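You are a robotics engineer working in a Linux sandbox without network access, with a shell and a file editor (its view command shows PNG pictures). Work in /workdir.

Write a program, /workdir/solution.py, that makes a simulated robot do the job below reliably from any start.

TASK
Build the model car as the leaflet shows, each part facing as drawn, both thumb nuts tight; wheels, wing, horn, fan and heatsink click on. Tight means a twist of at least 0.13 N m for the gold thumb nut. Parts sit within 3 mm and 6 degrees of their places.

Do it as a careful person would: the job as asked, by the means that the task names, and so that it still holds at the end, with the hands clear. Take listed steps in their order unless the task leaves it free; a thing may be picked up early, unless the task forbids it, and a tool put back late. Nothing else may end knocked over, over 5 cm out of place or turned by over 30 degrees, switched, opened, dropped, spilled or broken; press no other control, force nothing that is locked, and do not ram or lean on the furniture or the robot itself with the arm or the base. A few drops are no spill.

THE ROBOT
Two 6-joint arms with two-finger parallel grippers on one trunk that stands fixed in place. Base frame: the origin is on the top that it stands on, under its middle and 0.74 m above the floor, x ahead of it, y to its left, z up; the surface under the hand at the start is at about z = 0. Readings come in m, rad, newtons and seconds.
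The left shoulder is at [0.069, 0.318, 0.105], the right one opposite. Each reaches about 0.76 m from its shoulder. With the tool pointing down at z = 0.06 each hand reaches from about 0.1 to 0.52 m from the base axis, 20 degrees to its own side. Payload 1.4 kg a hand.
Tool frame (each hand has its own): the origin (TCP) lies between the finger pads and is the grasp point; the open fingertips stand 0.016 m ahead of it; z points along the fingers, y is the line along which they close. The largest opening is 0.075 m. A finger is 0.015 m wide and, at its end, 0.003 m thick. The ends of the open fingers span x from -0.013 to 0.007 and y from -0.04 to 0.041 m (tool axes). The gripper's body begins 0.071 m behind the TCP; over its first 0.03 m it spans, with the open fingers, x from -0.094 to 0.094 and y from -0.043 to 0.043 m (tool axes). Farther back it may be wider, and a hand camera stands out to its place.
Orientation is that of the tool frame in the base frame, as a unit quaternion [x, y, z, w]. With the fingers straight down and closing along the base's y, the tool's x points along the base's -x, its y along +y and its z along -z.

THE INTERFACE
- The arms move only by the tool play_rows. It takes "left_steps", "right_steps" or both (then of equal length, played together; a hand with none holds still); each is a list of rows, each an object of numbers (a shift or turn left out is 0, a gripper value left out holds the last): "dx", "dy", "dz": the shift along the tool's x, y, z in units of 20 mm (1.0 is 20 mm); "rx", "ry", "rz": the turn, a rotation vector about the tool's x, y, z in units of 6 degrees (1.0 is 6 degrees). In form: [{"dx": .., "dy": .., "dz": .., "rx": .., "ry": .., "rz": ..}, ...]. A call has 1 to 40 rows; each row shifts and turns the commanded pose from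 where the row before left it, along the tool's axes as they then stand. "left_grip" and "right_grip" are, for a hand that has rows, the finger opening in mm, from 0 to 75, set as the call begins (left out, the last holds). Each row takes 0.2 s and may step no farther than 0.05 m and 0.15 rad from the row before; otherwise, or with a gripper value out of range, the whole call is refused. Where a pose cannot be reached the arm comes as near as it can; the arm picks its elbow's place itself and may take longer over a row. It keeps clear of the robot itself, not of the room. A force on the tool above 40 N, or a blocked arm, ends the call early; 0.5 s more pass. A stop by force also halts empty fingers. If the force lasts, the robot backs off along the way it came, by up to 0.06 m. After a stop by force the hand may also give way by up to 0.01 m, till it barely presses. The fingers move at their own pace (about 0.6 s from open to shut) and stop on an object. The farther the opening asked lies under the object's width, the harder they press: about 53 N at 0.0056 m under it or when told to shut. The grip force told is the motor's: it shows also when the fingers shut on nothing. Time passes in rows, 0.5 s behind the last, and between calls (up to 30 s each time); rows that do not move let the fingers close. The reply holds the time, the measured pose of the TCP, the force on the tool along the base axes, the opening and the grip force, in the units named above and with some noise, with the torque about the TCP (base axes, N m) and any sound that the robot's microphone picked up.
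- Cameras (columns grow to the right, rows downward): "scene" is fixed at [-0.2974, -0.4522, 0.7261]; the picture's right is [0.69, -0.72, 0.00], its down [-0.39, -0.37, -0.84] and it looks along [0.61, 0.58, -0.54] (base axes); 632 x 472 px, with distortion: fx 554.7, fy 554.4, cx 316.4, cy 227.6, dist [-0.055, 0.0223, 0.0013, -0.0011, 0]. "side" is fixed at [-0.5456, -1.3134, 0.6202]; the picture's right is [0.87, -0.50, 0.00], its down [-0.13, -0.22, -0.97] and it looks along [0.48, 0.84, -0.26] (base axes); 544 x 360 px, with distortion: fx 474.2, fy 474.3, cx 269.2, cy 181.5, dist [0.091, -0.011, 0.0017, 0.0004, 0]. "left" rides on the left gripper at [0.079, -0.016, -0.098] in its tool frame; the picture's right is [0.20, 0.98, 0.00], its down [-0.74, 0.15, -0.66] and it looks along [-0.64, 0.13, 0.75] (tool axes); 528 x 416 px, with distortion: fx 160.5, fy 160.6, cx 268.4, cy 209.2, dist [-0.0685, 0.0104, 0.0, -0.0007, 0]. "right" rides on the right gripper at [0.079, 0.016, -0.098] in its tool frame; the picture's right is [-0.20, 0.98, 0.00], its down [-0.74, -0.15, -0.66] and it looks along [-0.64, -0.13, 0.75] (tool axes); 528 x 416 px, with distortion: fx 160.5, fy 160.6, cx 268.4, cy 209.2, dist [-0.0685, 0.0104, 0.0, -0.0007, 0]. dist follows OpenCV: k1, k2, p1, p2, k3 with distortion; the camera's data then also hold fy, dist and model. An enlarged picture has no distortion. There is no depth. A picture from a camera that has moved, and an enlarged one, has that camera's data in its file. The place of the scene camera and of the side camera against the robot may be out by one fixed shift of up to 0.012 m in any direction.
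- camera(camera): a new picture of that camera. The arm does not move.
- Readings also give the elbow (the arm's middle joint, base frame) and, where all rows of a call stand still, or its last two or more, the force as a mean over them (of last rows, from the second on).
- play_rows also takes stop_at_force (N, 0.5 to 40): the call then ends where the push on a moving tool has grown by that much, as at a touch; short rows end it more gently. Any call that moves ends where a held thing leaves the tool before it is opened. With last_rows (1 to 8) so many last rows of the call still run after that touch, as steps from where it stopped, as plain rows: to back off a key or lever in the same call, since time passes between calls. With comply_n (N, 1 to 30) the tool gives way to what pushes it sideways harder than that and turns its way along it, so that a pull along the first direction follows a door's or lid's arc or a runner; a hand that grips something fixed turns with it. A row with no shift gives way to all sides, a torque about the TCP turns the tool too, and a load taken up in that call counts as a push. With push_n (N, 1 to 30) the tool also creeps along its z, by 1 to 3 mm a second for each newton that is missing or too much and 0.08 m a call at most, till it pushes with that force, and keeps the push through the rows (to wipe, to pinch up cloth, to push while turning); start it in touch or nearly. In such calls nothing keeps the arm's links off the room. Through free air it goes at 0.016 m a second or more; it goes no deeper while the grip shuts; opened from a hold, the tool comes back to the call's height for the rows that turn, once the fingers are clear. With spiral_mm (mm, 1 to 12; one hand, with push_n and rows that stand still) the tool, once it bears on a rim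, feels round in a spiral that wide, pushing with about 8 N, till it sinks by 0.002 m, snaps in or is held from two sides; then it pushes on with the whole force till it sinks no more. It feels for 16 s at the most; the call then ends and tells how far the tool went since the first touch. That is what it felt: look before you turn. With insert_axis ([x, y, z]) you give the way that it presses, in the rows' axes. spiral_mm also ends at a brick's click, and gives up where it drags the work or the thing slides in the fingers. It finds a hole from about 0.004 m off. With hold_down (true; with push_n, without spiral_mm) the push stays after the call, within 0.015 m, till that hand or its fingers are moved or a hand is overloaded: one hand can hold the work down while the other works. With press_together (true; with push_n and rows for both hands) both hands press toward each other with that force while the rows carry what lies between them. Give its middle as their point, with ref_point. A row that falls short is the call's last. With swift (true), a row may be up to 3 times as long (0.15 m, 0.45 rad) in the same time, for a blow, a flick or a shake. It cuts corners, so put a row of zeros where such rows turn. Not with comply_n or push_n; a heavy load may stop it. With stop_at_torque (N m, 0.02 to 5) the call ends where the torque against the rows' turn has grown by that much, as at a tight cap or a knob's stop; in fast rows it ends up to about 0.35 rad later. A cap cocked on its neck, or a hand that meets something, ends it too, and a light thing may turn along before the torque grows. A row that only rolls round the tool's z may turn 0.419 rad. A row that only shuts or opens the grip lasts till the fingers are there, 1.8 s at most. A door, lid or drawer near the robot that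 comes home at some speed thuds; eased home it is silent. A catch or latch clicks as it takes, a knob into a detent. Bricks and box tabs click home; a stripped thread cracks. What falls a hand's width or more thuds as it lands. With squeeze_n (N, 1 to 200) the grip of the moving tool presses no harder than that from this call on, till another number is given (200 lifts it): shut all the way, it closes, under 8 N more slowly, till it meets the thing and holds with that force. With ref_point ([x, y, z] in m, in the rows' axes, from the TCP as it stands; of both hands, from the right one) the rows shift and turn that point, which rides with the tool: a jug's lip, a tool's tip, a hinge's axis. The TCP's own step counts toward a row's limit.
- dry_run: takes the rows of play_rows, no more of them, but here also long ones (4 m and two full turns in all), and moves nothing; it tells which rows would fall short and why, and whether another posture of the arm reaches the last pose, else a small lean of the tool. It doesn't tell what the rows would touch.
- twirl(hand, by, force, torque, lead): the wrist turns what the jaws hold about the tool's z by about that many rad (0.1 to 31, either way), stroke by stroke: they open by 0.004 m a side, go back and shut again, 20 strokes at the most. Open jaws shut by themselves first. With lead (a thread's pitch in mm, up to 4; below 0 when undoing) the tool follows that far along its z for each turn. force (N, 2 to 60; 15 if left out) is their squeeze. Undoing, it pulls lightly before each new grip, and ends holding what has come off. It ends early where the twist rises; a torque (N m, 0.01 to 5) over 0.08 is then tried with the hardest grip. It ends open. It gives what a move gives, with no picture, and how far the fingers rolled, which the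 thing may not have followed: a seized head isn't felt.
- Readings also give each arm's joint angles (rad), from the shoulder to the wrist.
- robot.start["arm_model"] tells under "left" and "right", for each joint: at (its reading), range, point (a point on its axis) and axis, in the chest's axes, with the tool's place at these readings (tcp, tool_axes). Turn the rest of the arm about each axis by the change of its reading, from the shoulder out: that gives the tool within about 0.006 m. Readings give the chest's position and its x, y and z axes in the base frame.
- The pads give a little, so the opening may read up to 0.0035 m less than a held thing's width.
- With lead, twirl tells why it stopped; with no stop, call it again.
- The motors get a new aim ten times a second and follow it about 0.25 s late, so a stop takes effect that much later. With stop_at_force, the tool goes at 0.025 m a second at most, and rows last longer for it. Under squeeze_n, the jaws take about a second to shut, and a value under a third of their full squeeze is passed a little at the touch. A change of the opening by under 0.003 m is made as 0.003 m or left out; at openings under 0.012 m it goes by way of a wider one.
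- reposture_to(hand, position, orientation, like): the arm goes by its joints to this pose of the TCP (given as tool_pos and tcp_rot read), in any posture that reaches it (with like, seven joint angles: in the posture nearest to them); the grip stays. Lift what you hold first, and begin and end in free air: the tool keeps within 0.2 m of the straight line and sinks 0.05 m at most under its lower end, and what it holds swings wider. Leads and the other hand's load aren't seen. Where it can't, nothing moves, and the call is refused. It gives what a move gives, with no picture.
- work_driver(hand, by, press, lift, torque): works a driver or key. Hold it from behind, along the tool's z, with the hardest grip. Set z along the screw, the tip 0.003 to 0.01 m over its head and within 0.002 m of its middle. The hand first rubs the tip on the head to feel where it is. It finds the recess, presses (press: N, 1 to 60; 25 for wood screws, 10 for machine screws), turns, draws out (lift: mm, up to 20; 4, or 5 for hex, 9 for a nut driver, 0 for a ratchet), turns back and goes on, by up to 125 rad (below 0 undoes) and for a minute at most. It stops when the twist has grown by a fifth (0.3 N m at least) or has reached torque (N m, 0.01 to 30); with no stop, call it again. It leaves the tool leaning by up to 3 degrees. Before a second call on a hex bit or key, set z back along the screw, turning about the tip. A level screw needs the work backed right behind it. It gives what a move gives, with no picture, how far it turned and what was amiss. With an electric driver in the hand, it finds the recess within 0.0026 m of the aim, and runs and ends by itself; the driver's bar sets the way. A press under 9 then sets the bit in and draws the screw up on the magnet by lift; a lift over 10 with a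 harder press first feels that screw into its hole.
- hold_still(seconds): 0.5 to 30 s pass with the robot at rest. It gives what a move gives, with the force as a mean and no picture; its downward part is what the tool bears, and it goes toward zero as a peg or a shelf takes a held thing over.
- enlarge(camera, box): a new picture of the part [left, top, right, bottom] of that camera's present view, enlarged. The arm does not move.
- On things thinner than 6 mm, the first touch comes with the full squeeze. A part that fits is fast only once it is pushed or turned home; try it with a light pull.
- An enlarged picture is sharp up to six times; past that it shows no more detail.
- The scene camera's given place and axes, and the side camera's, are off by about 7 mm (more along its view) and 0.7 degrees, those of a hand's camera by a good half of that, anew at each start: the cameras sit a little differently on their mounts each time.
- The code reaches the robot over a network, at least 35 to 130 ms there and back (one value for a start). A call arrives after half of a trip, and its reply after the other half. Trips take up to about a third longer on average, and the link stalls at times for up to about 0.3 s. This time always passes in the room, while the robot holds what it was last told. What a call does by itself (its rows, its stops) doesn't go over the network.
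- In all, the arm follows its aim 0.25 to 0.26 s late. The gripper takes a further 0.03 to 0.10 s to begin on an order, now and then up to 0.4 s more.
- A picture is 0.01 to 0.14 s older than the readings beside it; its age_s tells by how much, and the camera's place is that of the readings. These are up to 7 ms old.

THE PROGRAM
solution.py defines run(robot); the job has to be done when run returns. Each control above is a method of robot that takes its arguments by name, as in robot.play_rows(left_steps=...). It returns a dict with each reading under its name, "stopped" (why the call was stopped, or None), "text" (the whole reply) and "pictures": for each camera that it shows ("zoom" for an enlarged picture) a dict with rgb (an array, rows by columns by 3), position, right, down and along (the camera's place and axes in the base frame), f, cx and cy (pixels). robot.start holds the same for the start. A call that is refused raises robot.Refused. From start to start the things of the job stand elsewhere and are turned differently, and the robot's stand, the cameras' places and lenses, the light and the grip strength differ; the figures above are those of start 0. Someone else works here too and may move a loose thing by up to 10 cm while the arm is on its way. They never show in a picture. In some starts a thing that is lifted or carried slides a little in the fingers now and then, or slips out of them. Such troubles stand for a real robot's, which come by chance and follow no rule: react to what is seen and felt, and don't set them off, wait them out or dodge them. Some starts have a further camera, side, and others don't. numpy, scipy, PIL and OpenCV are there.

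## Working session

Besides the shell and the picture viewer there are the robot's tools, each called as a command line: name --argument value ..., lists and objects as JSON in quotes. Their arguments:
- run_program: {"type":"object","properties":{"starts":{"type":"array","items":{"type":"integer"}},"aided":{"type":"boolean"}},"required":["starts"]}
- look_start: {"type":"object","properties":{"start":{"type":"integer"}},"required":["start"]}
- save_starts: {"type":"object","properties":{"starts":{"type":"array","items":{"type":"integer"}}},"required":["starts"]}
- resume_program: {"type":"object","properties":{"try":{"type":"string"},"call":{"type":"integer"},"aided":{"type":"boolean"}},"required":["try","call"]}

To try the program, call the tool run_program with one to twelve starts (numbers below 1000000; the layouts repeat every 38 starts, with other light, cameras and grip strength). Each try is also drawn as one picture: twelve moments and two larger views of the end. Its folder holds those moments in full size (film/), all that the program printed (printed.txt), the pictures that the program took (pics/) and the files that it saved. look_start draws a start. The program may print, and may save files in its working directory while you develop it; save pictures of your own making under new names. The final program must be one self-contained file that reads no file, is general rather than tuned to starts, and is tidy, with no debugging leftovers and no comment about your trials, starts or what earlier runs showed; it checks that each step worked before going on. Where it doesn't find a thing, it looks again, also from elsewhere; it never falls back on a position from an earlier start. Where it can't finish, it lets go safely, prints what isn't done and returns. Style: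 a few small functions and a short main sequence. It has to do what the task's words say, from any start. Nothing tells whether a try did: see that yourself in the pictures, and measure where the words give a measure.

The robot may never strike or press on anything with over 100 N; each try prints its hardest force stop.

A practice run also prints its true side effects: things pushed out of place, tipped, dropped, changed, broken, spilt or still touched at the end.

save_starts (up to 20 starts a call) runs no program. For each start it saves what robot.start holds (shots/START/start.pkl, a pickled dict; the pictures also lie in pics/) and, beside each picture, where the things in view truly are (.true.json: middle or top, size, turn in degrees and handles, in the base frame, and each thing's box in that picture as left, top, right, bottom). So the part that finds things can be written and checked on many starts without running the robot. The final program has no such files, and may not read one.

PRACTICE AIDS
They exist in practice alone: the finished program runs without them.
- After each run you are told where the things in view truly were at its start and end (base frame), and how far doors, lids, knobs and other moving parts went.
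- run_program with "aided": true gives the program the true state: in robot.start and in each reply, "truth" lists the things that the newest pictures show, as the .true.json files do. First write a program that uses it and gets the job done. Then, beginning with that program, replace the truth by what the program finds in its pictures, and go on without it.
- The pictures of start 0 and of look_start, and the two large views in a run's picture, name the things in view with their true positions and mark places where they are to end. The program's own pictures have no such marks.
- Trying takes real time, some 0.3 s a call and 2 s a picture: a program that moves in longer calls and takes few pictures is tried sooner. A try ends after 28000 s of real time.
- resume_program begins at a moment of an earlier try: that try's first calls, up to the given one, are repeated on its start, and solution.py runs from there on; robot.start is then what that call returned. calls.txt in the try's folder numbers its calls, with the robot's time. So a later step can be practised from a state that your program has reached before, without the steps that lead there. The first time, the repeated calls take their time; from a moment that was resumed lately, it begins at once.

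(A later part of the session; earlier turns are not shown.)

run_program --starts '[240,241,242,243,244,245,246,247,248,249,250,251]'

```text
start 240: the program ran to its end; ended at 2361 s after 1811 calls; force stops 0; side effects: none; picture: runs/050_start240/film.png
truly, at the start (base frame, m): car motor middle [0.123, 0.162, 0.022], turned 94.0 degrees; steering servo middle [0.397, 0.378, 0.017], turned 139.0 degrees; yellow receiver middle [0.152, 0.598, 0.009], turned -150.0 degrees; green speed controller middle [0.138, 0.503, 0.012], turned 40.0 degrees; hardcase battery middle [0.342, 0.216, 0.012], turned 53.0 degrees; battery strap middle [0.145, 0.38, 0.012], turned -90.0 degrees; front bumper middle [0.257, 0.781, 0.008], turned -83.0 degrees; body post middle [0.375, 0.74, 0.04], turned -90.0 degrees; body post middle [0.375, 0.69, 0.04], turned -90.0 degrees; aerial tube middle [0.374, 0.637, 0.061], turned -90.0 degrees; motor heatsink middle [0.077, 0.076, 0.009], turned 13.0 degrees; steering horn middle [0.089, 0.762, 0.006], turned 162.0 degrees; gold thumb nut middle [-0.028, 0.418, 0.007], turned -96.0 degrees; gold thumb nut middle [0.309, 0.6, 0.007], turned 80.0 degrees; rear wing middle [0.217, 0.17, 0.011], turned 163.0 degrees; car wheel middle [0.34, 0.089, 0.034], turned -90.0 degrees
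truly, at the end (base frame, m): car motor middle [0.284, 0.255, 0.055], turned -90.0 degrees; steering servo middle [0.322, 0.448, 0.05], turned -90.0 degrees; yellow receiver middle [0.321, 0.394, 0.042], turned -90.0 degrees; green speed controller middle [0.321, 0.338, 0.045], turned -90.0 degrees; hardcase battery middle [0.262, 0.373, 0.045], turned 90.0 degrees; battery strap middle [0.262, 0.374, 0.059], turned -90.0 degrees; front bumper middle [0.291, 0.545, 0.041], turned -90.0 degrees; body post middle [0.261, 0.54, 0.068], turned -105.0 degrees; body post middle [0.321, 0.54, 0.068], turned -90.0 degrees; aerial tube middle [0.336, 0.296, 0.089], turned -140.0 degrees; motor heatsink middle [0.292, 0.255, 0.08], turned 89.0 degrees; steering horn middle [0.314, 0.458, 0.067], turned -90.0 degrees; cooling fan middle [0.321, 0.338, 0.059], turned 90.0 degrees; gold thumb nut middle [0.263, 0.432, 0.068], turned -85.0 degrees; gold thumb nut middle [0.262, 0.314, 0.068], turned 3.0 degrees; rear wing middle [0.29, 0.188, 0.107], turned -90.0 degrees

start 241: the program ran to its end; ended at 2662 s after 2288 calls; force stops 0; side effects: none; picture: runs/050_start241/film.png
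truly, at the start (base frame, m): car motor middle [0.191, -0.083, 0.022], turned -110.0 degrees; steering servo middle [0.489, 0.367, 0.017], turned 63.0 degrees; yellow receiver middle [0.173, 0.598, 0.009], turned 143.0 degrees; green speed controller middle [0.234, 0.64, 0.012], turned -86.0 degrees; hardcase battery middle [0.135, 0.166, 0.012], turned -175.0 degrees; battery strap middle [0.245, 0.28, 0.012], turned -90.0 degrees; front bumper middle [0.32, 0.533, 0.008], turned 112.0 degrees; body post middle [0.475, 0.64, 0.04], turned -90.0 degrees; body post middle [0.475, 0.59, 0.04], turned -90.0 degrees; aerial tube middle [0.474, 0.537, 0.061], turned -90.0 degrees; motor heatsink middle [0.474, -0.166, 0.009], turned 66.0 degrees; steering horn middle [0.302, 0.153, 0.006], turned -115.0 degrees; cooling fan middle [0.323, 0.719, 0.006], turned -38.0 degrees; gold thumb nut middle [0.488, 0.472, 0.007], turned -34.0 degrees; rear wing middle [0.267, 0.006, 0.011], turned 75.0 degrees; car wheel middle [0.44, -0.011, 0.034], turned -90.0 degrees
truly, at the end (base frame, m): car motor middle [0.385, 0.155, 0.055], turned -90.0 degrees; steering servo middle [0.421, 0.349, 0.05], turned -90.0 degrees; yellow receiver middle [0.421, 0.295, 0.042], turned 90.0 degrees; green speed controller middle [0.421, 0.239, 0.045], turned -90.0 degrees; hardcase battery middle [0.362, 0.274, 0.045], turned 90.0 degrees; battery strap middle [0.362, 0.274, 0.059], turned 90.0 degrees; front bumper middle [0.391, 0.445, 0.041], turned -90.0 degrees; body post middle [0.36, 0.441, 0.068], turned -59.0 degrees; body post middle [0.42, 0.441, 0.068], turned -106.0 degrees; aerial tube middle [0.436, 0.199, 0.089], turned -138.0 degrees; motor heatsink middle [0.393, 0.155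, 0.08], turned 90.0 degrees; steering horn middle [0.413, 0.358, 0.068], turned -88.0 degrees; cooling fan middle [0.421, 0.239, 0.059], turned -91.0 degrees; gold thumb nut middle [0.362, 0.333, 0.068], turned 145.0 degrees; gold thumb nut middle [0.362, 0.215, 0.068], turned 98.0 degrees; rear wing middle [0.39, 0.088, 0.107], turned -90.0 degrees

start 242: the program ran to its end; ended at 317 s after 281 calls; force stops 0; side effects: none; picture: runs/050_start242/film.png
truly, at the start (base frame, m): car motor middle [0.12, -0.149, 0.022], turned 150.0 degrees; steering servo middle [0.248, 0.115, 0.017], turned -107.0 degrees; yellow receiver middle [0.153, 0.141, 0.009], turned 30.0 degrees; green speed controller middle [0.608, 0.238, 0.012], turned -150.0 degrees; hardcase battery middle [0.278, -0.217, 0.012], turned -75.0 degrees; battery strap middle [0.245, -0.07, 0.012], turned -90.0 degrees; front bumper middle [0.35, 0.227, 0.008], turned 180.0 degrees; body post middle [0.475, 0.29, 0.04], turned -90.0 degrees; body post middle [0.475, 0.24, 0.04], turned -90.0 degrees; aerial tube middle [0.474, 0.187, 0.061], turned -90.0 degrees; motor heatsink middle [0.699, -0.392, 0.009], turned -178.0 degrees; cooling fan middle [0.284, 0.342, 0.006], turned -103.0 degrees; gold thumb nut middle [0.389, 0.129, 0.007], turned -45.0 degrees; gold thumb nut middle [0.508, -0.018, 0.007], turned 70.0 degrees; rear wing middle [0.163, -0.459, 0.011], turned 158.0 degrees; car wheel middle [0.44, -0.361, 0.034], turned -90.0 degrees
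truly, at the end (base frame, m): car motor middle [0.12, -0.149, 0.022], turned 150.0 degrees; steering servo middle [0.248, 0.115, 0.017], turned -107.0 degrees; yellow receiver middle [0.153, 0.141, 0.009], turned 30.0 degrees; green speed controller middle [0.608, 0.238, 0.012], turned -150.0 degrees; hardcase battery middle [0.278, -0.217, 0.012], turned -75.0 degrees; battery strap middle [0.245, -0.07, 0.012], turned -90.0 degrees; front bumper middle [0.35, 0.227, 0.008], turned 180.0 degrees; body post middle [0.475, 0.29, 0.04], turned -90.0 degrees; body post middle [0.475, 0.24, 0.04], turned -90.0 degrees; aerial tube middle [0.474, 0.187, 0.061], turned -90.0 degrees; motor heatsink middle [0.699, -0.392, 0.009], turned -178.0 degrees; cooling fan middle [0.284, 0.342, 0.006], turned -103.0 degrees; gold thumb nut middle [0.389, 0.129, 0.007], turned -45.0 degrees; gold thumb nut middle [0.508, -0.018, 0.007], turned 70.0 degrees; rear wing middle [0.163, -0.459, 0.011], turned 158.0 degrees; car wheel middle [0.44, -0.361, 0.034], turned -90.0 degrees

start 243: the program ran to its end; ended at 2389 s after 1896 calls; force stops 0; side effects: none; picture: runs/050_start243/film.png
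truly, at the start (base frame, m): car motor middle [0.61, -0.233, 0.022], turned -15.0 degrees; steering servo middle [0.278, -0.21, 0.017], turned -55.0 degrees; yellow receiver middle [0.38, 0.284, 0.009], turned 137.0 degrees; green speed controller middle [0.3, 0.481, 0.012], turned 167.0 degrees; hardcase battery middle [0.156, -0.001, 0.012], turned 176.0 degrees; battery strap middle [0.245, 0.03, 0.012], turned -90.0 degrees; front bumper middle [0.561, 0.398, 0.008], turned 29.0 degrees; body post middle [0.475, 0.39, 0.04], turned -90.0 degrees; body post middle [0.475, 0.34, 0.04], turned -90.0 degrees; aerial tube middle [0.474, 0.287, 0.061], turned -90.0 degrees; motor heatsink middle [0.281, -0.104, 0.009], turned -128.0 degrees; steering horn middle [0.269, 0.314, 0.006], turned -140.0 degrees; cooling fan middle [0.345, 0.363, 0.006], turned -119.0 degrees; gold thumb nut middle [0.19, 0.252, 0.007], turned -67.0 degrees; gold thumb nut middle [0.373, 0.22, 0.007], turned 8.0 degrees; rear wing middle [0.349, -0.344, 0.011], turned -174.0 degrees
truly, at the end (base frame, m): car motor middle [0.385, -0.095, 0.055], turned -90.0 degrees; steering servo middle [0.421, 0.098, 0.05], turned -90.0 degrees; yellow receiver middle [0.421, 0.045, 0.042], turned 90.0 degrees; green speed controller middle [0.422, -0.011, 0.045], turned 90.0 degrees; hardcase battery middle [0.362, 0.023, 0.045], turned 90.0 degrees; battery strap middle [0.363, 0.023, 0.059], turned -90.0 degrees; front bumper middle [0.389, 0.195, 0.041], turned -90.0 degrees; body post middle [0.359, 0.19, 0.068], turned -119.0 degrees; body post middle [0.419, 0.191, 0.068], turned -120.0 degrees; aerial tube middle [0.437, -0.051, 0.089], turned -138.0 degrees; motor heatsink middle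 [0.393, -0.095, 0.08], turned -90.0 degrees; steering horn middle [0.413, 0.108, 0.067], turned -90.0 degrees; cooling fan middle [0.422, -0.011, 0.059], turned 180.0 degrees; gold thumb nut middle [0.362, 0.082, 0.068], turned -59.0 degrees; gold thumb nut middle [0.362, -0.036, 0.068], turned 126.0 degrees; rear wing middle [0.391, -0.162, 0.107], turned -90.0 degrees

start 244: the program ran to its end; ended at 3013 s after 2060 calls; force stops 0; side effects: none; picture: runs/050_start244/film.png
truly, at the start (base frame, m): car motor middle [0.116, -0.129, 0.022], turned -81.0 degrees; steering servo middle [0.347, 0.423, 0.017], turned -49.0 degrees; yellow receiver middle [0.243, 0.322, 0.009], turned -161.0 degrees; green speed controller middle [0.536, 0.573, 0.012], turned -65.0 degrees; hardcase battery middle [0.188, -0.003, 0.012], turned 26.0 degrees; battery strap middle [0.245, 0.13, 0.012], turned -90.0 degrees; front bumper middle [0.262, 0.536, 0.008], turned -173.0 degrees; body post middle [0.475, 0.49, 0.04], turned -90.0 degrees; body post middle [0.475, 0.44, 0.04], turned -90.0 degrees; motor heatsink middle [0.403, -0.295, 0.009], turned 123.0 degrees; steering horn middle [0.304, 0.032, 0.006], turned 115.0 degrees; cooling fan middle [0.179, 0.167, 0.006], turned -179.0 degrees; gold thumb nut middle [0.192, 0.273, 0.007], turned -136.0 degrees; gold thumb nut middle [0.293, 0.189, 0.007], turned 167.0 degrees; rear wing middle [0.256, -0.189, 0.011], turned -8.0 degrees; car wheel middle [0.44, -0.161, 0.034], turned -90.0 degrees
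truly, at the end (base frame, m): car motor middle [0.382, 0.001, 0.053], turned -91.0 degrees; steering servo middle [0.424, 0.194, 0.056], turned -91.0 degrees; yellow receiver middle [0.423, 0.14, 0.046], turned -91.0 degrees; green speed controller middle [0.421, 0.085, 0.047], turned -91.0 degrees; hardcase battery middle [0.364, 0.121, 0.048], turned 89.0 degrees; battery strap middle [0.363, 0.12, 0.062], turned -92.0 degrees; front bumper middle [0.396, 0.291, 0.051], turned -91.0 degrees; body post middle [0.475, 0.49, 0.04], turned -90.0 degrees; body post middle [0.475, 0.44, 0.04], turned -90.0 degrees; aerial tube middle [0.474, 0.387, 0.061], turned -90.0 degrees; motor heatsink middle [0.395, 0.048, 0.045], turned -102.0 degrees; steering horn middle [0.416, 0.203, 0.073], turned -89.0 degrees; cooling fan middle [0.421, 0.084, 0.061], turned 88.0 degrees; gold thumb nut middle [0.365, 0.179, 0.074], turned 61.0 degrees; gold thumb nut middle [0.362, 0.061, 0.069], turned 157.0 degrees; rear wing middle [0.405, -0.096, 0.023], turned -91.0 degrees

start 245: the program ran to its end; ended at 2615 s after 2009 calls; force stops 0; side effects: bench mug was pushed out of place; picture: runs/050_start245/film.png
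truly, at the start (base frame, m): car motor middle [0.115, 0.07, 0.022], turned 44.0 degrees; steering servo middle [0.585, 0.698, 0.017], turned -92.0 degrees; yellow receiver middle [0.243, 0.721, 0.009], turned -92.0 degrees; green speed controller middle [0.167, 0.507, 0.012], turned -71.0 degrees; hardcase battery middle [0.227, -0.073, 0.012], turned 143.0 degrees; battery strap middle [0.245, 0.28, 0.012], turned -90.0 degrees; front bumper middle [0.397, 0.69, 0.008], turned -21.0 degrees; body post middle [0.475, 0.64, 0.04], turned -90.0 degrees; body post middle [0.475, 0.59, 0.04], turned -90.0 degrees; aerial tube middle [0.474, 0.537, 0.061], turned -90.0 degrees; motor heatsink middle [0.586, -0.11, 0.009], turned -6.0 degrees; steering horn middle [0.292, 0.518, 0.006], turned 17.0 degrees; cooling fan middle [0.286, 0.38, 0.006], turned -89.0 degrees; gold thumb nut middle [0.225, 0.542, 0.007], turned -10.0 degrees; gold thumb nut middle [0.226, 0.427, 0.007], turned -76.0 degrees; rear wing middle [0.371, -0.075, 0.011], turned 4.0 degrees
truly, at the end (base frame, m): car motor middle [0.384, 0.155, 0.055], turned -90.0 degrees; steering servo middle [0.421, 0.349, 0.05], turned -90.0 degrees; yellow receiver middle [0.421, 0.295, 0.042], turned 90.0 degrees; green speed controller middle [0.421, 0.238, 0.045], turned -90.0 degrees; hardcase battery middle [0.362, 0.274, 0.045], turned 90.0 degrees; battery strap middle [0.362, 0.274, 0.059], turned 90.0 degrees; front bumper middle [0.391, 0.445, 0.041], turned -90.0 degrees; body post middle [0.361, 0.441, 0.068], turned -105.0 degrees; body post middle [0.421, 0.44, 0.068], turned -104.0 degrees; aerial tube middle [0.436, 0.198, 0.089], turned -135.0 degrees; motor heatsink middle [0.392,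 0.155, 0.08], turned -91.0 degrees; steering horn middle [0.413, 0.359, 0.067], turned -90.0 degrees; cooling fan middle [0.421, 0.238, 0.059], turned 90.0 degrees; gold thumb nut middle [0.363, 0.333, 0.068], turned -15.0 degrees; gold thumb nut middle [0.362, 0.215, 0.068], turned -52.0 degrees; rear wing middle [0.39, 0.088, 0.107], turned -90.0 degrees

start 246: the program ran to its end; ended at 2244 s after 1743 calls; force stops 0; side effects: none; picture: runs/050_start246/film.png
truly, at the start (base frame, m): car motor middle [0.163, -0.131, 0.022], turned 84.0 degrees; steering servo middle [0.292, 0.054, 0.017], turned 61.0 degrees; yellow receiver middle [0.46, 0.152, 0.009], turned 174.0 degrees; green speed controller middle [0.188, 0.092, 0.012], turned -55.0 degrees; hardcase battery middle [0.236, 0.222, 0.012], turned -44.0 degrees; battery strap middle [0.245, 0.03, 0.012], turned -90.0 degrees; front bumper middle [0.353, 0.349, 0.008], turned -109.0 degrees; body post middle [0.475, 0.39, 0.04], turned -90.0 degrees; body post middle [0.475, 0.34, 0.04], turned -90.0 degrees; aerial tube middle [0.474, 0.287, 0.061], turned -90.0 degrees; motor heatsink middle [0.06, -0.14, 0.009], turned -161.0 degrees; steering horn middle [0.157, 0.341, 0.006], turned -89.0 degrees; cooling fan middle [0.455, 0.463, 0.006], turned -94.0 degrees; gold thumb nut middle [0.358, -0.144, 0.007], turned -149.0 degrees; gold thumb nut middle [0.555, 0.487, 0.007], turned -56.0 degrees; rear wing middle [0.325, -0.308, 0.011], turned 6.0 degrees
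truly, at the end (base frame, m): car motor middle [0.384, -0.095, 0.055], turned -90.0 degrees; steering servo middle [0.42, 0.099, 0.05], turned -90.0 degrees; yellow receiver middle [0.42, 0.045, 0.042], turned -90.0 degrees; green speed controller middle [0.421, -0.012, 0.045], turned -90.0 degrees; hardcase battery middle [0.362, 0.023, 0.045], turned -90.0 degrees; battery strap middle [0.361, 0.024, 0.059], turned -90.0 degrees; front bumper middle [0.39, 0.195, 0.041], turned -90.0 degrees; body post middle [0.36, 0.191, 0.068], turned -119.0 degrees; body post middle [0.42, 0.191, 0.068], turned -120.0 degrees; aerial tube middle [0.437, -0.048, 0.089], turned -132.0 degrees; motor heatsink middle [0.392, -0.095, 0.08], turned -90.0 degrees; steering horn middle [0.412, 0.109, 0.067], turned -90.0 degrees; cooling fan middle [0.421, -0.012, 0.059], turned 91.0 degrees; gold thumb nut middle [0.362, 0.083, 0.068], turned -166.0 degrees; gold thumb nut middle [0.362, -0.035, 0.068], turned 147.0 degrees; rear wing middle [0.39, -0.162, 0.107], turned -89.0 degrees

start 247: the program ran to its end; ended at 2830 s after 2074 calls; force stops 0; side effects: none; picture: runs/050_start247/film.png
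truly, at the start (base frame, m): car motor middle [0.334, -0.436, 0.022], turned 5.0 degrees; steering servo middle [0.356, 0.26, 0.017], turned 84.0 degrees; yellow receiver middle [0.238, 0.307, 0.009], turned 76.0 degrees; green speed controller middle [0.629, 0.229, 0.012], turned 16.0 degrees; hardcase battery middle [0.131, -0.003, 0.012], turned -148.0 degrees; battery strap middle [0.245, -0.07, 0.012], turned -90.0 degrees; front bumper middle [0.352, 0.362, 0.008], turned -47.0 degrees; body post middle [0.475, 0.29, 0.04], turned -90.0 degrees; body post middle [0.475, 0.24, 0.04], turned -90.0 degrees; aerial tube middle [0.474, 0.187, 0.061], turned -90.0 degrees; motor heatsink middle [0.216, -0.284, 0.009], turned -31.0 degrees; cooling fan middle [0.136, 0.137, 0.006], turned -161.0 degrees; gold thumb nut middle [0.412, 0.083, 0.007], turned -48.0 degrees; gold thumb nut middle [0.307, -0.027, 0.007], turned 104.0 degrees; rear wing middle [0.155, -0.43, 0.011], turned 166.0 degrees; car wheel middle [0.44, -0.361, 0.034], turned -90.0 degrees
truly, at the end (base frame, m): car motor middle [0.385, -0.195, 0.055], turned -90.0 degrees; steering servo middle [0.42, 0.0, 0.05], turned -89.0 degrees; yellow receiver middle [0.42, -0.055, 0.042], turned -90.0 degrees; green speed controller middle [0.421, -0.111, 0.045], turned -89.0 degrees; hardcase battery middle [0.362, -0.076, 0.045], turned -90.0 degrees; battery strap middle [0.362, -0.075, 0.059], turned -90.0 degrees; front bumper middle [0.388, 0.096, 0.041], turned -89.0 degrees; body post middle [0.359, 0.091, 0.068], turned -119.0 degrees; body post middle [0.419, 0.092, 0.068], turned -105.0 degrees; aerial tube middle [0.439, -0.149, 0.089], turned -137.0 degrees; motor heatsink middle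 [0.393, -0.195, 0.08], turned -89.0 degrees; steering horn middle [0.412, 0.01, 0.067], turned -89.0 degrees; cooling fan middle [0.421, -0.111, 0.059], turned -89.0 degrees; gold thumb nut middle [0.362, -0.017, 0.068], turned 75.0 degrees; gold thumb nut middle [0.362, -0.135, 0.068], turned 81.0 degrees; rear wing middle [0.391, -0.261, 0.107], turned -91.0 degrees

start 248: the program ran to its end; ended at 1403 s after 1158 calls; force stops 8, the hardest at 53 N; side effects: bench mug was pushed out of place; picture: runs/050_start248/film.png
truly, at the start (base frame, m): car motor middle [0.105, -0.077, 0.022], turned -141.0 degrees; steering servo middle [0.184, 0.256, 0.017], turned 60.0 degrees; yellow receiver middle [0.151, 0.418, 0.009], turned 26.0 degrees; green speed controller middle [0.059, 0.444, 0.012], turned 158.0 degrees; hardcase battery middle [0.189, 0.166, 0.012], turned -178.0 degrees; battery strap middle [0.245, 0.28, 0.012], turned -90.0 degrees; front bumper middle [0.267, 0.602, 0.008], turned 53.0 degrees; body post middle [0.475, 0.64, 0.04], turned -90.0 degrees; body post middle [0.475, 0.59, 0.04], turned -90.0 degrees; aerial tube middle [0.474, 0.537, 0.061], turned -90.0 degrees; motor heatsink middle [0.382, -0.132, 0.009], turned 31.0 degrees; steering horn middle [0.225, 0.396, 0.006], turned -127.0 degrees; cooling fan middle [0.389, 0.632, 0.006], turned 23.0 degrees; gold thumb nut middle [0.645, 0.563, 0.007], turned 2.0 degrees; gold thumb nut middle [0.496, 0.471, 0.007], turned -27.0 degrees; rear wing middle [0.266, -0.021, 0.011], turned 123.0 degrees
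truly, at the end (base frame, m): car motor middle [0.383, 0.141, 0.055], turned -90.0 degrees; steering servo middle [0.421, 0.334, 0.05], turned -90.0 degrees; yellow receiver middle [0.421, 0.28, 0.042], turned -90.0 degrees; green speed controller middle [0.42, 0.225, 0.045], turned -90.0 degrees; hardcase battery middle [0.362, 0.26, 0.045], turned 90.0 degrees; battery strap middle [0.362, 0.259, 0.059], turned -90.0 degrees; front bumper middle [0.389, 0.431, 0.041], turned -89.0 degrees; body post middle [0.443, 0.668, 0.008], turned 72.0 degrees; body post middle [0.435, 0.613, 0.008], turned -135.0 degrees; aerial tube middle [0.423, 0.549, 0.006], turned 55.0 degrees; motor heatsink middle [0.391, 0.141, 0.08], turned 90.0 degrees; steering horn middle [0.413, 0.344, 0.067], turned -89.0 degrees; cooling fan middle [0.42, 0.225, 0.059], turned 180.0 degrees; gold thumb nut middle [0.613, 0.787, 0.007], turned -64.0 degrees; gold thumb nut middle [0.494, 0.471, 0.007], turned -30.0 degrees; rear wing middle [0.266, -0.021, 0.011], turned 123.0 degrees

start 249: the program ran to its end; ended at 3146 s after 2279 calls; force stops 0; side effects: none; picture: runs/050_start249/film.png
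truly, at the start (base frame, m): car motor middle [0.22, -0.328, 0.022], turned -87.0 degrees; steering servo middle [0.273, 0.14, 0.017], turned -167.0 degrees; yellow receiver middle [0.352, 0.194, 0.009], turned 2.0 degrees; green speed controller middle [0.386, 0.386, 0.012], turned 50.0 degrees; hardcase battery middle [0.148, -0.088, 0.012], turned -175.0 degrees; battery strap middle [0.245, -0.07, 0.012], turned -90.0 degrees; front bumper middle [0.537, 0.259, 0.008], turned 3.0 degrees; body post middle [0.475, 0.29, 0.04], turned -90.0 degrees; body post middle [0.475, 0.24, 0.04], turned -90.0 degrees; aerial tube middle [0.474, 0.187, 0.061], turned -90.0 degrees; motor heatsink middle [0.168, -0.192, 0.009], turned 167.0 degrees; steering horn middle [0.101, 0.165, 0.006], turned 153.0 degrees; cooling fan middle [0.338, 0.135, 0.006], turned 37.0 degrees; gold thumb nut middle [0.194, 0.08, 0.007], turned 119.0 degrees; gold thumb nut middle [0.225, 0.331, 0.007], turned -154.0 degrees; rear wing middle [0.319, -0.403, 0.011], turned 7.0 degrees
truly, at the end (base frame, m): car motor middle [0.385, -0.196, 0.055], turned -90.0 degrees; steering servo middle [0.42, -0.002, 0.05], turned -90.0 degrees; yellow receiver middle [0.421, -0.055, 0.042], turned 90.0 degrees; green speed controller middle [0.422, -0.111, 0.045], turned 90.0 degrees; hardcase battery middle [0.362, -0.076, 0.045], turned -89.0 degrees; battery strap middle [0.362, -0.076, 0.059], turned -90.0 degrees; front bumper middle [0.389, 0.095, 0.041], turned -89.0 degrees; body post middle [0.359, 0.09, 0.068], turned -119.0 degrees; body post middle [0.419, 0.091, 0.068], turned -105.0 degrees; aerial tube middle [0.437, -0.151, 0.089], turned -145.0 degrees; motor heatsink middle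 [0.392, -0.153, 0.042], turned 95.0 degrees; steering horn middle [0.412, 0.008, 0.067], turned -89.0 degrees; cooling fan middle [0.422, -0.111, 0.059], turned -90.0 degrees; gold thumb nut middle [0.362, -0.136, 0.068], turned -166.0 degrees; gold thumb nut middle [0.362, -0.018, 0.068], turned -164.0 degrees; rear wing middle [0.391, -0.262, 0.107], turned -89.0 degrees

start 250: the program ran to its end; ended at 1919 s after 1493 calls; force stops 0; side effects: none; picture: runs/050_start250/film.png
truly, at the start (base frame, m): car motor middle [0.242, 0.052, 0.022], turned -45.0 degrees; steering servo middle [0.164, 0.357, 0.017], turned -4.0 degrees; yellow receiver middle [0.317, 0.72, 0.009], turned -43.0 degrees; green speed controller middle [0.257, 0.757, 0.012], turned 81.0 degrees; hardcase battery middle [0.109, 0.151, 0.012], turned -128.0 degrees; battery strap middle [0.245, 0.33, 0.012], turned -90.0 degrees; front bumper middle [0.555, 0.698, 0.008], turned -9.0 degrees; body post middle [0.475, 0.69, 0.04], turned -90.0 degrees; body post middle [0.475, 0.64, 0.04], turned -90.0 degrees; aerial tube middle [0.474, 0.587, 0.061], turned -90.0 degrees; motor heatsink middle [0.206, -0.062, 0.009], turned -172.0 degrees; cooling fan middle [0.162, 0.534, 0.006], turned 80.0 degrees; gold thumb nut middle [0.379, 0.615, 0.007], turned -90.0 degrees; rear wing middle [0.304, -0.083, 0.011], turned -169.0 degrees; car wheel middle [0.44, 0.039, 0.034], turned -90.0 degrees; car wheel middle [0.52, 0.039, 0.034], turned -90.0 degrees
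truly, at the end (base frame, m): car motor middle [0.384, 0.204, 0.055], turned -90.0 degrees; steering servo middle [0.421, 0.398, 0.05], turned -90.0 degrees; yellow receiver middle [0.421, 0.343, 0.042], turned -90.0 degrees; green speed controller middle [0.421, 0.288, 0.045], turned -90.0 degrees; hardcase battery middle [0.362, 0.322, 0.045], turned -90.0 degrees; battery strap middle [0.362, 0.322, 0.059], turned 90.0 degrees; front bumper middle [0.391, 0.494, 0.041], turned -90.0 degrees; body post middle [0.361, 0.49, 0.068], turned -106.0 degrees; body post middle [0.421, 0.49, 0.068], turned -103.0 degrees; aerial tube middle [0.438, 0.248, 0.089], turned -138.0 degrees; motor heatsink middle [0.392, 0.204, 0.08], turned -90.0 degrees; steering horn middle [0.413, 0.408, 0.067], turned -89.0 degrees; cooling fan middle [0.421, 0.288, 0.059], turned -90.0 degrees; gold thumb nut middle [0.362, 0.264, 0.068], turned -159.0 degrees; gold thumb nut middle [0.362, 0.382, 0.068], turned 144.0 degrees; rear wing middle [0.39, 0.137, 0.107], turned -90.0 degrees

start 251: the program ran to its end; ended at 2117 s after 1787 calls; force stops 0; side effects: none; picture: runs/050_start251/film.png
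truly, at the start (base frame, m): car motor middle [0.163, -0.239, 0.022], turned -109.0 degrees; steering servo middle [0.107, 0.155, 0.017], turned 12.0 degrees; yellow receiver middle [0.367, 0.379, 0.009], turned -156.0 degrees; green speed controller middle [0.596, 0.338, 0.012], turned 159.0 degrees; hardcase battery middle [0.172, -0.121, 0.012], turned -116.0 degrees; battery strap middle [0.245, 0.03, 0.012], turned -90.0 degrees; front bumper middle [0.181, 0.333, 0.008], turned 44.0 degrees; body post middle [0.475, 0.39, 0.04], turned -90.0 degrees; body post middle [0.475, 0.34, 0.04], turned -90.0 degrees; aerial tube middle [0.474, 0.287, 0.061], turned -90.0 degrees; motor heatsink middle [0.551, -0.409, 0.009], turned -138.0 degrees; steering horn middle [0.3, 0.04, 0.006], turned -87.0 degrees; cooling fan middle [0.223, 0.436, 0.006], turned -120.0 degrees; gold thumb nut middle [0.154, -0.026, 0.007], turned -139.0 degrees; gold thumb nut middle [0.163, 0.187, 0.007], turned -14.0 degrees; rear wing middle [0.262, -0.352, 0.011], turned 74.0 degrees
truly, at the end (base frame, m): car motor middle [0.385, -0.094, 0.055], turned -90.0 degrees; steering servo middle [0.42, 0.1, 0.05], turned -89.0 degrees; yellow receiver middle [0.42, 0.046, 0.042], turned -90.0 degrees; green speed controller middle [0.421, -0.01, 0.045], turned 90.0 degrees; hardcase battery middle [0.362, 0.024, 0.045], turned -89.0 degrees; battery strap middle [0.361, 0.025, 0.059], turned -90.0 degrees; front bumper middle [0.388, 0.196, 0.041], turned -89.0 degrees; body post middle [0.359, 0.191, 0.068], turned -119.0 degrees; body post middle [0.419, 0.192, 0.068], turned -104.0 degrees; aerial tube middle [0.437, -0.05, 0.089], turned -135.0 degrees; motor heatsink middle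 [0.393, -0.094, 0.08], turned -90.0 degrees; steering horn middle [0.412, 0.11, 0.067], turned -89.0 degrees; cooling fan middle [0.421, -0.01, 0.059], turned 180.0 degrees; gold thumb nut middle [0.362, -0.035, 0.068], turned -98.0 degrees; gold thumb nut middle [0.362, 0.083, 0.068], turned 36.0 degrees; rear wing middle [0.392, -0.161, 0.107], turned -88.0 degrees
```

```bash
cd /workdir; N=12 W=120 dev/sm 050; grep -c CRASH runs/050*/log.txt | tr '\n' ' '
```

```text
== 050_start240 fitted 20 [1811 t2361 c296] END 20 bad 0 []
[295] NOTE left stopped in row 4 (left hand): the held thing left the tool; the commanded pose is now the measured one [
[295] the strap has slipped out of the fingers 
[477] NOTE left None ["left hand out of reach, approached as far as the arm can: row 2 (row 2: the arm would meet the ro
[480] NOTE left None ["left hand out of reach, approached as far as the arm can: row 3 (row 3: the arm would meet the ro
[480] something is in the way of the left hand 
[1236] no free way for the left arm
== 050_start241 fitted 19 [2288 t2661 c250] END 20 bad 1 []
[596] the horn doesn't enter its seat
[713] the horn doesn't lie as it seemed to 
[1147] GIVEUP horn
[1916] the fingers missed the body post 
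[1988] the wheel has slid too far in the fingers
== 050_start242 fitted 0 
[185] NOTE right None ["right hand out of reach, approached as far as the arm can: row 4 (row 4: the arm can't take that
[186] NOTE right None ['right hand out of reach, approached as far as the arm can: row 6 (row 6: joint 4 at its end (1 i
[187] NOTE right None ['right hand out of reach, approached as far as the arm can: row 1 (row 1: joint 4 at its end (1 i
[228] CMP horn MISSING []
[231] NOTE right None ['right hand out of reach, approached as far as the arm can: row 1 (row 1: joint 4 at its end (1 i
[231] the right arm was stopped on its way 
[234] NOTE right None ['right hand out of reach, approached as far as the arm can: row 1 (row 1: joint 4 at its end (1 i
[234] the right arm was stopped on its way 
[239] NOTE right None ['right hand out of reach, approached as far as the arm can: row 1 (row 1: joint 4 at its end (1 i
[239] the right arm was stopped on its way 
[240] NOTE right None ['right hand out of reach, approached as far as the arm can: row 1 (row 1: joint 4 at its end (1 i
[240] the right arm was stopped on its way 
== 050_start243 fitted 20 [1896 t2388 c227] END 20 bad 0 []
[943] the thumb nut is not where it was 
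[1684] the wheel doesn't enter its seat
== 050_start244 fitted 11 [2060 t3012 c555] END 12 bad 2 ['wing']
[384] NOTE left stopped in row 4 (left hand): the held thing left the tool; the commanded pose is now the measured one [
[384] the motor has slipped out of the fingers 
[683] NOTE right stopped in row 2 (right hand): the arm was blocked (hand on something outside); the commanded pose is n
[799] the heatsink is not on its seat 
[1006] the heatsink is nowhere to be seen 
[1215] GIVEUP heatsink
[1809] the left arm can't reach that far
[1953] the wing doesn't enter its seat
[1953] the wing has slid too far in the fingers
[1996] the wing is not on its seat 
[2023] something is in the way of the left hand 
[2039] the wing doesn't lie as it seemed to 
== 050_start245 fitted 20 [2009 t2614 c401] END 20 bad 0 []
[179] the servo is not where it was 
[744] the motor is not where it was 
== 050_start246 fitted 20 [1743 t2243 c241] END 20 bad 0 []
[489] NOTE left stopped in row 4 (left hand): the held thing left the tool; the commanded pose is now the measured one [
[489] the battery has slipped out of the fingers 
[1192] the wing doesn't lie as it seemed to 
== 050_start247 fitted 20 [2074 t2829 c355] END 20 bad 0 []
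[244] the fingers missed the strap 
[296] the hands can't get at the horn 
[482] NOTE left stopped in row 3 (left hand): the held thing left the tool; the commanded pose is now the measured one [
[1509] NOTE right stopped in row 26 (right hand): the held thing left the tool; the commanded pose is now the measured o
== 050_start248 fitted 10 [1158 t1402 c224] END 11 bad 2 ['thumb nut']
[636] something is in the way of the left hand 
[642] the thumb nut is not where it was 
[658] NOTE left stopped in row 9 (left hand): the force on the tool passed its limit at 40 N (the readings are from afte
[658] the left arm was stopped on its way 
[665] the thumb nut is not where it was 
[686] NOTE left stopped in row 9 (left hand): the force on the tool passed its limit at 53 N (the readings are from afte
[719] NOTE left stopped in row 29 (left hand): the arm was blocked (hand on something outside); the commanded pose is no
[720] NOTE left stopped in row 9 (left hand): the arm was blocked (hand on something outside); the commanded pose is now
[721] NOTE left stopped in row 11 (left hand): the arm was blocked (hand on something outside); the commanded pose is no
[722] NOTE left stopped in row 10 (left hand): the arm was blocked (hand on something outside); the commanded pose is no
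[723] NOTE left stopped in row 16 (left hand): the arm was blocked (hand on something outside); the commanded pose is no
[733] the hands can't get at the thumb nut 
== 050_start249 fitted 19 
[437] NOTE right None ["right hand out of reach, approached as far as the arm can: row 1 (row 1: the arm can't take that
[514] the heatsink doesn't lie as it seemed to 
[710] the heatsink is not on its seat 
[911] the heatsink is nowhere to be seen 
[1115] GIVEUP heatsink
[1120] the bumper doesn't lie as it seemed to 
[1834] the right arm can't reach that far 
[2279] NOTE right None ["right hand out of reach, approached as far as the arm can: row 15 (row 15: the arm can't take t
== 050_start250 fitted 20 [1493 t1918 c194] END 20 bad 0 []
[1302] NOTE left None ["left hand out of reach, approached as far as the arm can: row 31 (row 31: the arm would meet the
[1302] the left arm was stopped on its way
== 050_start251 fitted 20 [1787 t2116 c210] END 20 bad 0 []
[1446] something is in the way of the right hand 
[1635] the wheel doesn't enter its seat
runs/050_start240/log.txt:0 runs/050_start241/log.txt:0 runs/050_start242/log.txt:1 runs/050_start243/log.txt:0 runs/050_start244/log.txt:0 runs/050_start245/log.txt:0 runs/050_start246/log.txt:0 runs/050_start247/log.txt:0 runs/050_start248/log.txt:0 runs/050_start249/log.txt:1 runs/050_start250/log.txt:0 runs/050_start251/log.txt:0 
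```

```bash
cd /workdir; echo == 241; X="suspect\|\] view \|sight \|direct \|CMP\|settle\|slid?\|ease" N=75 W=130 dev/at 050_start241 505 800
```

```text
== 241
[505] bore 3 moved [-1.34 -0.42 -0.29] 0.38 F [3.2, 1.1, 3.8]
[507] in hand 0.59 [0.45 0.48 -0.55 0.21 0.39 0.13]
[507] felt [0.68 4.14 6.75] further 7.46 ray [0.99 0.12 -0.06]
[511] in hand 0.63 [0.14 0.04 -0.22 0.17 0.05 0.01]
[513] in hand 0.69 [0.24 0.2 -0.16 0.04 -0.07 0.08]
[516] aligned [-0.17 -0.17 7.22 -0.04 -0.03 0.02]
[520] entering [2.05 -0.11 6.77 0.03 -0.72 -0.13]
[522] bore 5 moved [-0.4 -0.25 -0.71] 0.22 F [-2.0, 0.4, 6.8]
[524] in hand 0.6 [-0.03 0.06 -0.19 0.03 0.08 0.13]
[524] pushed [5.87 0.57 7.32 0.25 -1.88 -0.03]
[528] in hand 0.71 [0.13 -0.06 -0. 0.04 -0.19 -0.05]
[530] in hand 0.67 [0.13 0.01 -0.15 0.1 0.05 -0.04]
[535] bore 3 moved [-0.33 -0.6 -0.5 ] 0.15 F [-0.8, -0.2, 2.6]
[537] in hand 0.71 [0.06 -0.12 -0.07 0.09 -0.17 -0.05]
[537] felt [4.5 4.45 6.72] further 7.22 ray [0.99 0.14 -0.03]
[541] in hand 0.7 [-0.02 -0.06 -0.11 0.11 0.03 -0.11]
[544] in hand 0.55 [0.19 0.18 -0.28 -0.1 0.94 0.13]
[550] aligned [-0.44 0.02 7.43 -0.03 0.07 0.01]
[554] entering [1.22 0.4 6.76 0.09 -0.45 -0.09]
[556] bore 5 moved [-0.96 -0.51 -0.59] 0.36 F [-0.4, 0.0, 5.2]
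[558] in hand 0.7 [0.05 0.01 -0.01 0.07 -0.53 0.01]
[558] pushed [6.08 1.1 7.76 0.09 -2.81 -0.22]
[562] in hand 0.63 [0.01 -0.07 -0. -0.01 -0.29 -0.02]
[564] in hand 0.69 [0.06 -0.03 -0.09 -0.02 -0.11 -0.03]
[569] bore 3 moved [-0.36 0.2 -0.41] 0.35 F [-0.3, -0.4, 2.1]
[571] in hand 0.64 [0.18 0.06 -0.17 -0.14 -0.01 -0.03]
[571] felt [3.68 4.99 6.2 ] further 2.02 ray [0.99 0.15 -0.04]
[575] in hand 0.64 [-0.11 -0.14 -0.02 0.13 -0.03 -0.11]
[578] in hand 0.56 [0.14 0.08 -0.1 0.04 0.21 0.12]
[586] aligned [-0.25 -0.29 8.76 -0.04 -0.12 -0.11]
[590] entering [2.07 0.16 6.78 0.05 -0.56 -0.11]
[592] bore 5 moved [-0.61 0.01 -0.6 ] 0.24 F [-0.4, -0.4, 5.3]
[594] in hand 0.62 [0.21 0.02 -0.07 0.08 0.04 0.01]
[594] pushed [5.3 0.38 6.65 0.18 -1.72 -0.28]
[596] TROUBLE the horn doesn't enter its seat
[596] adapted [6.96 5.38] 23.69 0 2.29
[600] in hand 0.68 [-0.06 0.01 -0.15 0.08 -0.03 -0. ]
[602] in hand 0.7 [0.05 0.01 -0.07 0.1 -0.23 -0.01]
[612] bore 3 moved [-0.3 -0.4 -0.4] 0.21 F [-1.1, -0.1, 4.0]
[614] in hand 0.72 [0.12 0.08 -0.19 0.03 -0.16 0.04]
[614] felt [3.39 3.97 6.23] further 2.31 ray [0.99 0.15 -0.05]
[618] in hand 0.68 [0.01 -0.01 -0.06 0.01 -0.08 0.05]
[620] merits 0.58 0.34
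[620] in hand 0.71 [-1.24 0.01 1.53 0.03 -2.22 0.07]
[622] aligned [-0.07 0.18 8.13 -0. 0.22 -0.05]
[626] entering [1.84 0.32 6.67 -0.06 -0.64 0.16]
[628] bore 5 moved [-0.01 0.05 -0.7 ] 0.19 F [0.3, -0.6, 6.3]
[630] in hand 0.78 [0. -0.03 -0.21 0.06 1.2 -0.07]
[630] pushed [5.65 0.34 7.78 0.11 -0.86 -0.05]
[634] in hand 0.8 [0.14 -0.06 -0.1 0.04 0.82 -0.05]
[636] in hand 0.64 [0.21 0.08 -0.12 0.07 0.15 0.09]
[642] bore 3 moved [-1.43 0.05 -0.81] 0.5 F [-1.7, 0.6, 3.8]
[644] in hand 0.64 [0.14 -0.02 -0.1 0.06 0.33 -0.12]
[644] felt [3.15 4.48 7.1 ] further 11.04 ray [0.99 0.15 -0.05]
[648] in hand 0.69 [0.08 -0.04 -0.09 -0.01 0.14 -0.05]
[650] in hand 0.65 [0.16 0.1 -0.08 0.02 -0.12 0.04]
[653] aligned [-0.23 0.24 7.54 -0.12 -0.1 -0.16]
[657] entering [1.55 0.14 6.63 0.13 -0.51 -0.03]
[659] bore 5 moved [-1.01 -0.01 -0.97] 0.4 F [-0.8, -0.2, 5.1]
[661] in hand 0.66 [-0.06 -0.08 -0.06 0.02 -0. -0.07]
[661] pushed [6.96 1.32 9.21 0.17 -2.23 -0.18]
[665] in hand 0.68 [-0.03 -0.04 -0.01 -0.01 -0.09 0.02]
[667] in hand 0.73 [0.05 -0.04 -0.02 0.01 0.08 -0.05]
[670] bore 3 moved [-0.41 -0.18 -0.3 ] 0.19 F [-0.5, 0.0, 3.8]
[672] in hand 0.68 [-0.03 -0.04 0.07 -0.06 -0.26 -0.01]
[672] felt [5.07 4.71 7.35] further 13.5 ray [0.99 0.14 -0.04]
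[676] in hand 0.61 [0.06 0.06 -0.22 0.04 0.33 0.04]
[679] in hand 0.64 [0.15 0.14 -0.07 0.02 -0.22 0.11]
[688] aligned [-0.64 -0.14 7.11 -0.05 0.03 -0.04]
[692] entering [1.51 -0.21 6.34 -0. -0.55 -0.25]
[694] bore 5 moved [-0.98 0.21 -1.11] 0.27 F [-2.0, -0.7, 6.8]
[696] in hand 0.62 [0. -0.04 0.02 -0.02 0.26 -0.01]
[696] pushed [5.82 0.02 7.21 0.15 -1.77 -0.33]
[698] TROUBLE the horn doesn't enter its seat
[704] crept 3 {} moved [-0.06 -1. -3.48] F [-3.7, 4.3, 12.7]
```

```bash
cd /workdir; echo == 242; N=14 W=260 dev/at 050_start242 183 232; tail -22 runs/050_start242/log.txt | cut -c1-200; echo == 249;  tail -14 runs/050_start249/log.txt | cut -c1-250
```

```text
== 242
[185] NOTE right None ["right hand out of reach, approached as far as the arm can: row 4 (row 4: the arm can't take that pose from this posture; short by 0.026 m and 0.07 rad)"] F [0.0, 0.1, 1.8]
[186] NOTE right None ['right hand out of reach, approached as far as the arm can: row 6 (row 6: joint 4 at its end (1 is at the shoulder); short by 0.018 m and 0.087 rad)'] F [-2.4, 2.3, 4.5]
[187] NOTE right None ['right hand out of reach, approached as far as the arm can: row 1 (row 1: joint 4 at its end (1 is at the shoulder); short by 0.019 m and 0.122 rad)'] F [-1.5, 0.3, 0.7]
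[188] NOTE right None ['right hand out of reach, approached as far as the arm can: row 1 (row 1: joint 4 at its end (1 is at the shoulder); short by 0.013 m and 0.087 rad)'] F [-0.7, -0.2, 1.8]
[189] NOTE right None ['right hand out of reach, approached as far as the arm can: row 1 (row 1: joint 4 at its end (1 is at the shoulder); short by 0.013 m and 0.087 rad)'] F [-0.3, 1.0, 0.1]
[190] NOTE right None ['right hand out of reach, approached as far as the arm can: row 1 (row 1: joint 4 at its end (1 is at the shoulder); short by 0.016 m and 0.105 rad)'] F [-1.4, 1.6, -4.6]
[191] NOTE right None ['right hand out of reach, approached as far as the arm can: row 1 (row 1: joint 4 at its end (1 is at the shoulder); short by 0.022 m and 0.105 rad)'] F [2.5, -1.4, -3.9]
[192] NOTE right None ['right hand out of reach, approached as far as the arm can: row 1 (row 1: joint 4 at its end (1 is at the shoulder); short by 0.017 m and 0.087 rad)'] F [1.0, -1.3, 5.4]
[193] NOTE right None ['right hand out of reach, approached as far as the arm can: row 1 (row 1: joint 4 at its end (1 is at the shoulder); short by 0.017 m and 0.052 rad)'] F [-0.3, 0.6, 0.4]
[194] NOTE right None ['right hand out of reach, approached as far as the arm can: row 1 (row 1: joint 4 at its end (1 is at the shoulder); short by 0.016 m and 0.105 rad)'] F [-0.3, 0.6, -1.4]
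[195] NOTE right None ['right hand out of reach, approached as far as the arm can: row 1 (row 1: joint 4 at its end (1 is at the shoulder); short by 0.027 m and 0.052 rad)'] F [-0.2, 0.2, 1.9]
[196] NOTE right None ['right hand out of reach, approached as far as the arm can: row 1 (row 1: joint 4 at its end (1 is at the shoulder); short by 0.02 m and 0.122 rad)'] F [0.0, 0.3, 0.1]
[197] NOTE right None ['right hand out of reach, approached as far as the arm can: row 1 (row 1: joint 4 at its end (1 is at the shoulder); short by 0.021 m and 0.122 rad)'] F [-1.1, 2.5, -3.2]
[198] NOTE right None ['right hand out of reach, approached as far as the arm can: row 1 (row 1: joint 4 at its end (1 is at the shoulder); short by 0.014 m and 0.07 rad)'] F [-1.0, 0.4, 0.3]
[279 t315 c104]   NOTE right None ['right hand out of reach, approached as far as the arm can: row 1 (row 1: joint 4 at its end (1 is at the shoulder); short by 0.015 m and 0.105 rad)'] F [-2.0, 1.0, 
[279 t315 c104] TROUBLE the right arm was stopped on its way 
[279 t315 c105]   direct receiver 5.69 ideal 4.92 [1.42 1.61]
[279 t315 c105]   plan receiver left total 5.69 seat way [ 0.  0. 38.] width 26.0 tilt 24.0 skew 0.0 cost 5.69
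[280 t317 c105]   NOTE right None ['right hand out of reach, approached as far as the arm can: row 1 (row 1: joint 4 at its end (1 is at the shoulder); short by 0.016 m and 0.105 rad)'] F [2.5, -1.4, 
[280 t317 c105] TROUBLE the right arm was stopped on its way 
[280 t317 c105] GIVEUP receiver
[281 t317 c105]   NOTE right None ['right hand out of reach, approached as far as the arm can: row 1 (row 1: joint 4 at its end (1 is at the shoulder); short by 0.016 m and 0.105 rad)'] F [0.3, -0.3, 
[281 t317 c105] CRASH Traceback (most recent call last):
  File "/tmp/frozen/062659/devrun.py", line 28, in guard
    try: return f(*a)
                ~^^^^
  File "/tmp/frozen/062659/devrun.py", line 87, in full
    for arm in cell.arms: cell.make_way(arm)
                          ~~~~~~~~~~~~~^^^^^
  File "/tmp/frozen/062659/car.py", line 985, in make_way
    other.swing(self.route(other, HOME, other.opening))
    ~~~~~~~~~~~^^^^^^^^^^^^^^^^^^^^^^^^^^^^^^^^^^^^^^^^
  File "/tmp/frozen/062659/car.py", line 838, in swing
    raise Trouble(f"the {self.name} arm was stopped on its way")
car.Trouble: the right arm was stopped on its way

== 249
[2279 t3146 c408] CRASH Traceback (most recent call last):
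  File "/tmp/frozen/062659/devrun.py", line 28, in guard
    try: return f(*a)
                ~^^^^
  File "/tmp/frozen/062659/devrun.py", line 87, in full
    for arm in cell.arms: cell.make_way(arm)
                          ~~~~~~~~~~~~~^^^^^
  File "/tmp/frozen/062659/car.py", line 985, in make_way
    other.swing(self.route(other, HOME, other.opening))
    ~~~~~~~~~~~^^^^^^^^^^^^^^^^^^^^^^^^^^^^^^^^^^^^^^^^
  File "/tmp/frozen/062659/car.py", line 838, in swing
    raise Trouble(f"the {self.name} arm was stopped on its way")
car.Trouble: the right arm was stopped on its way
```

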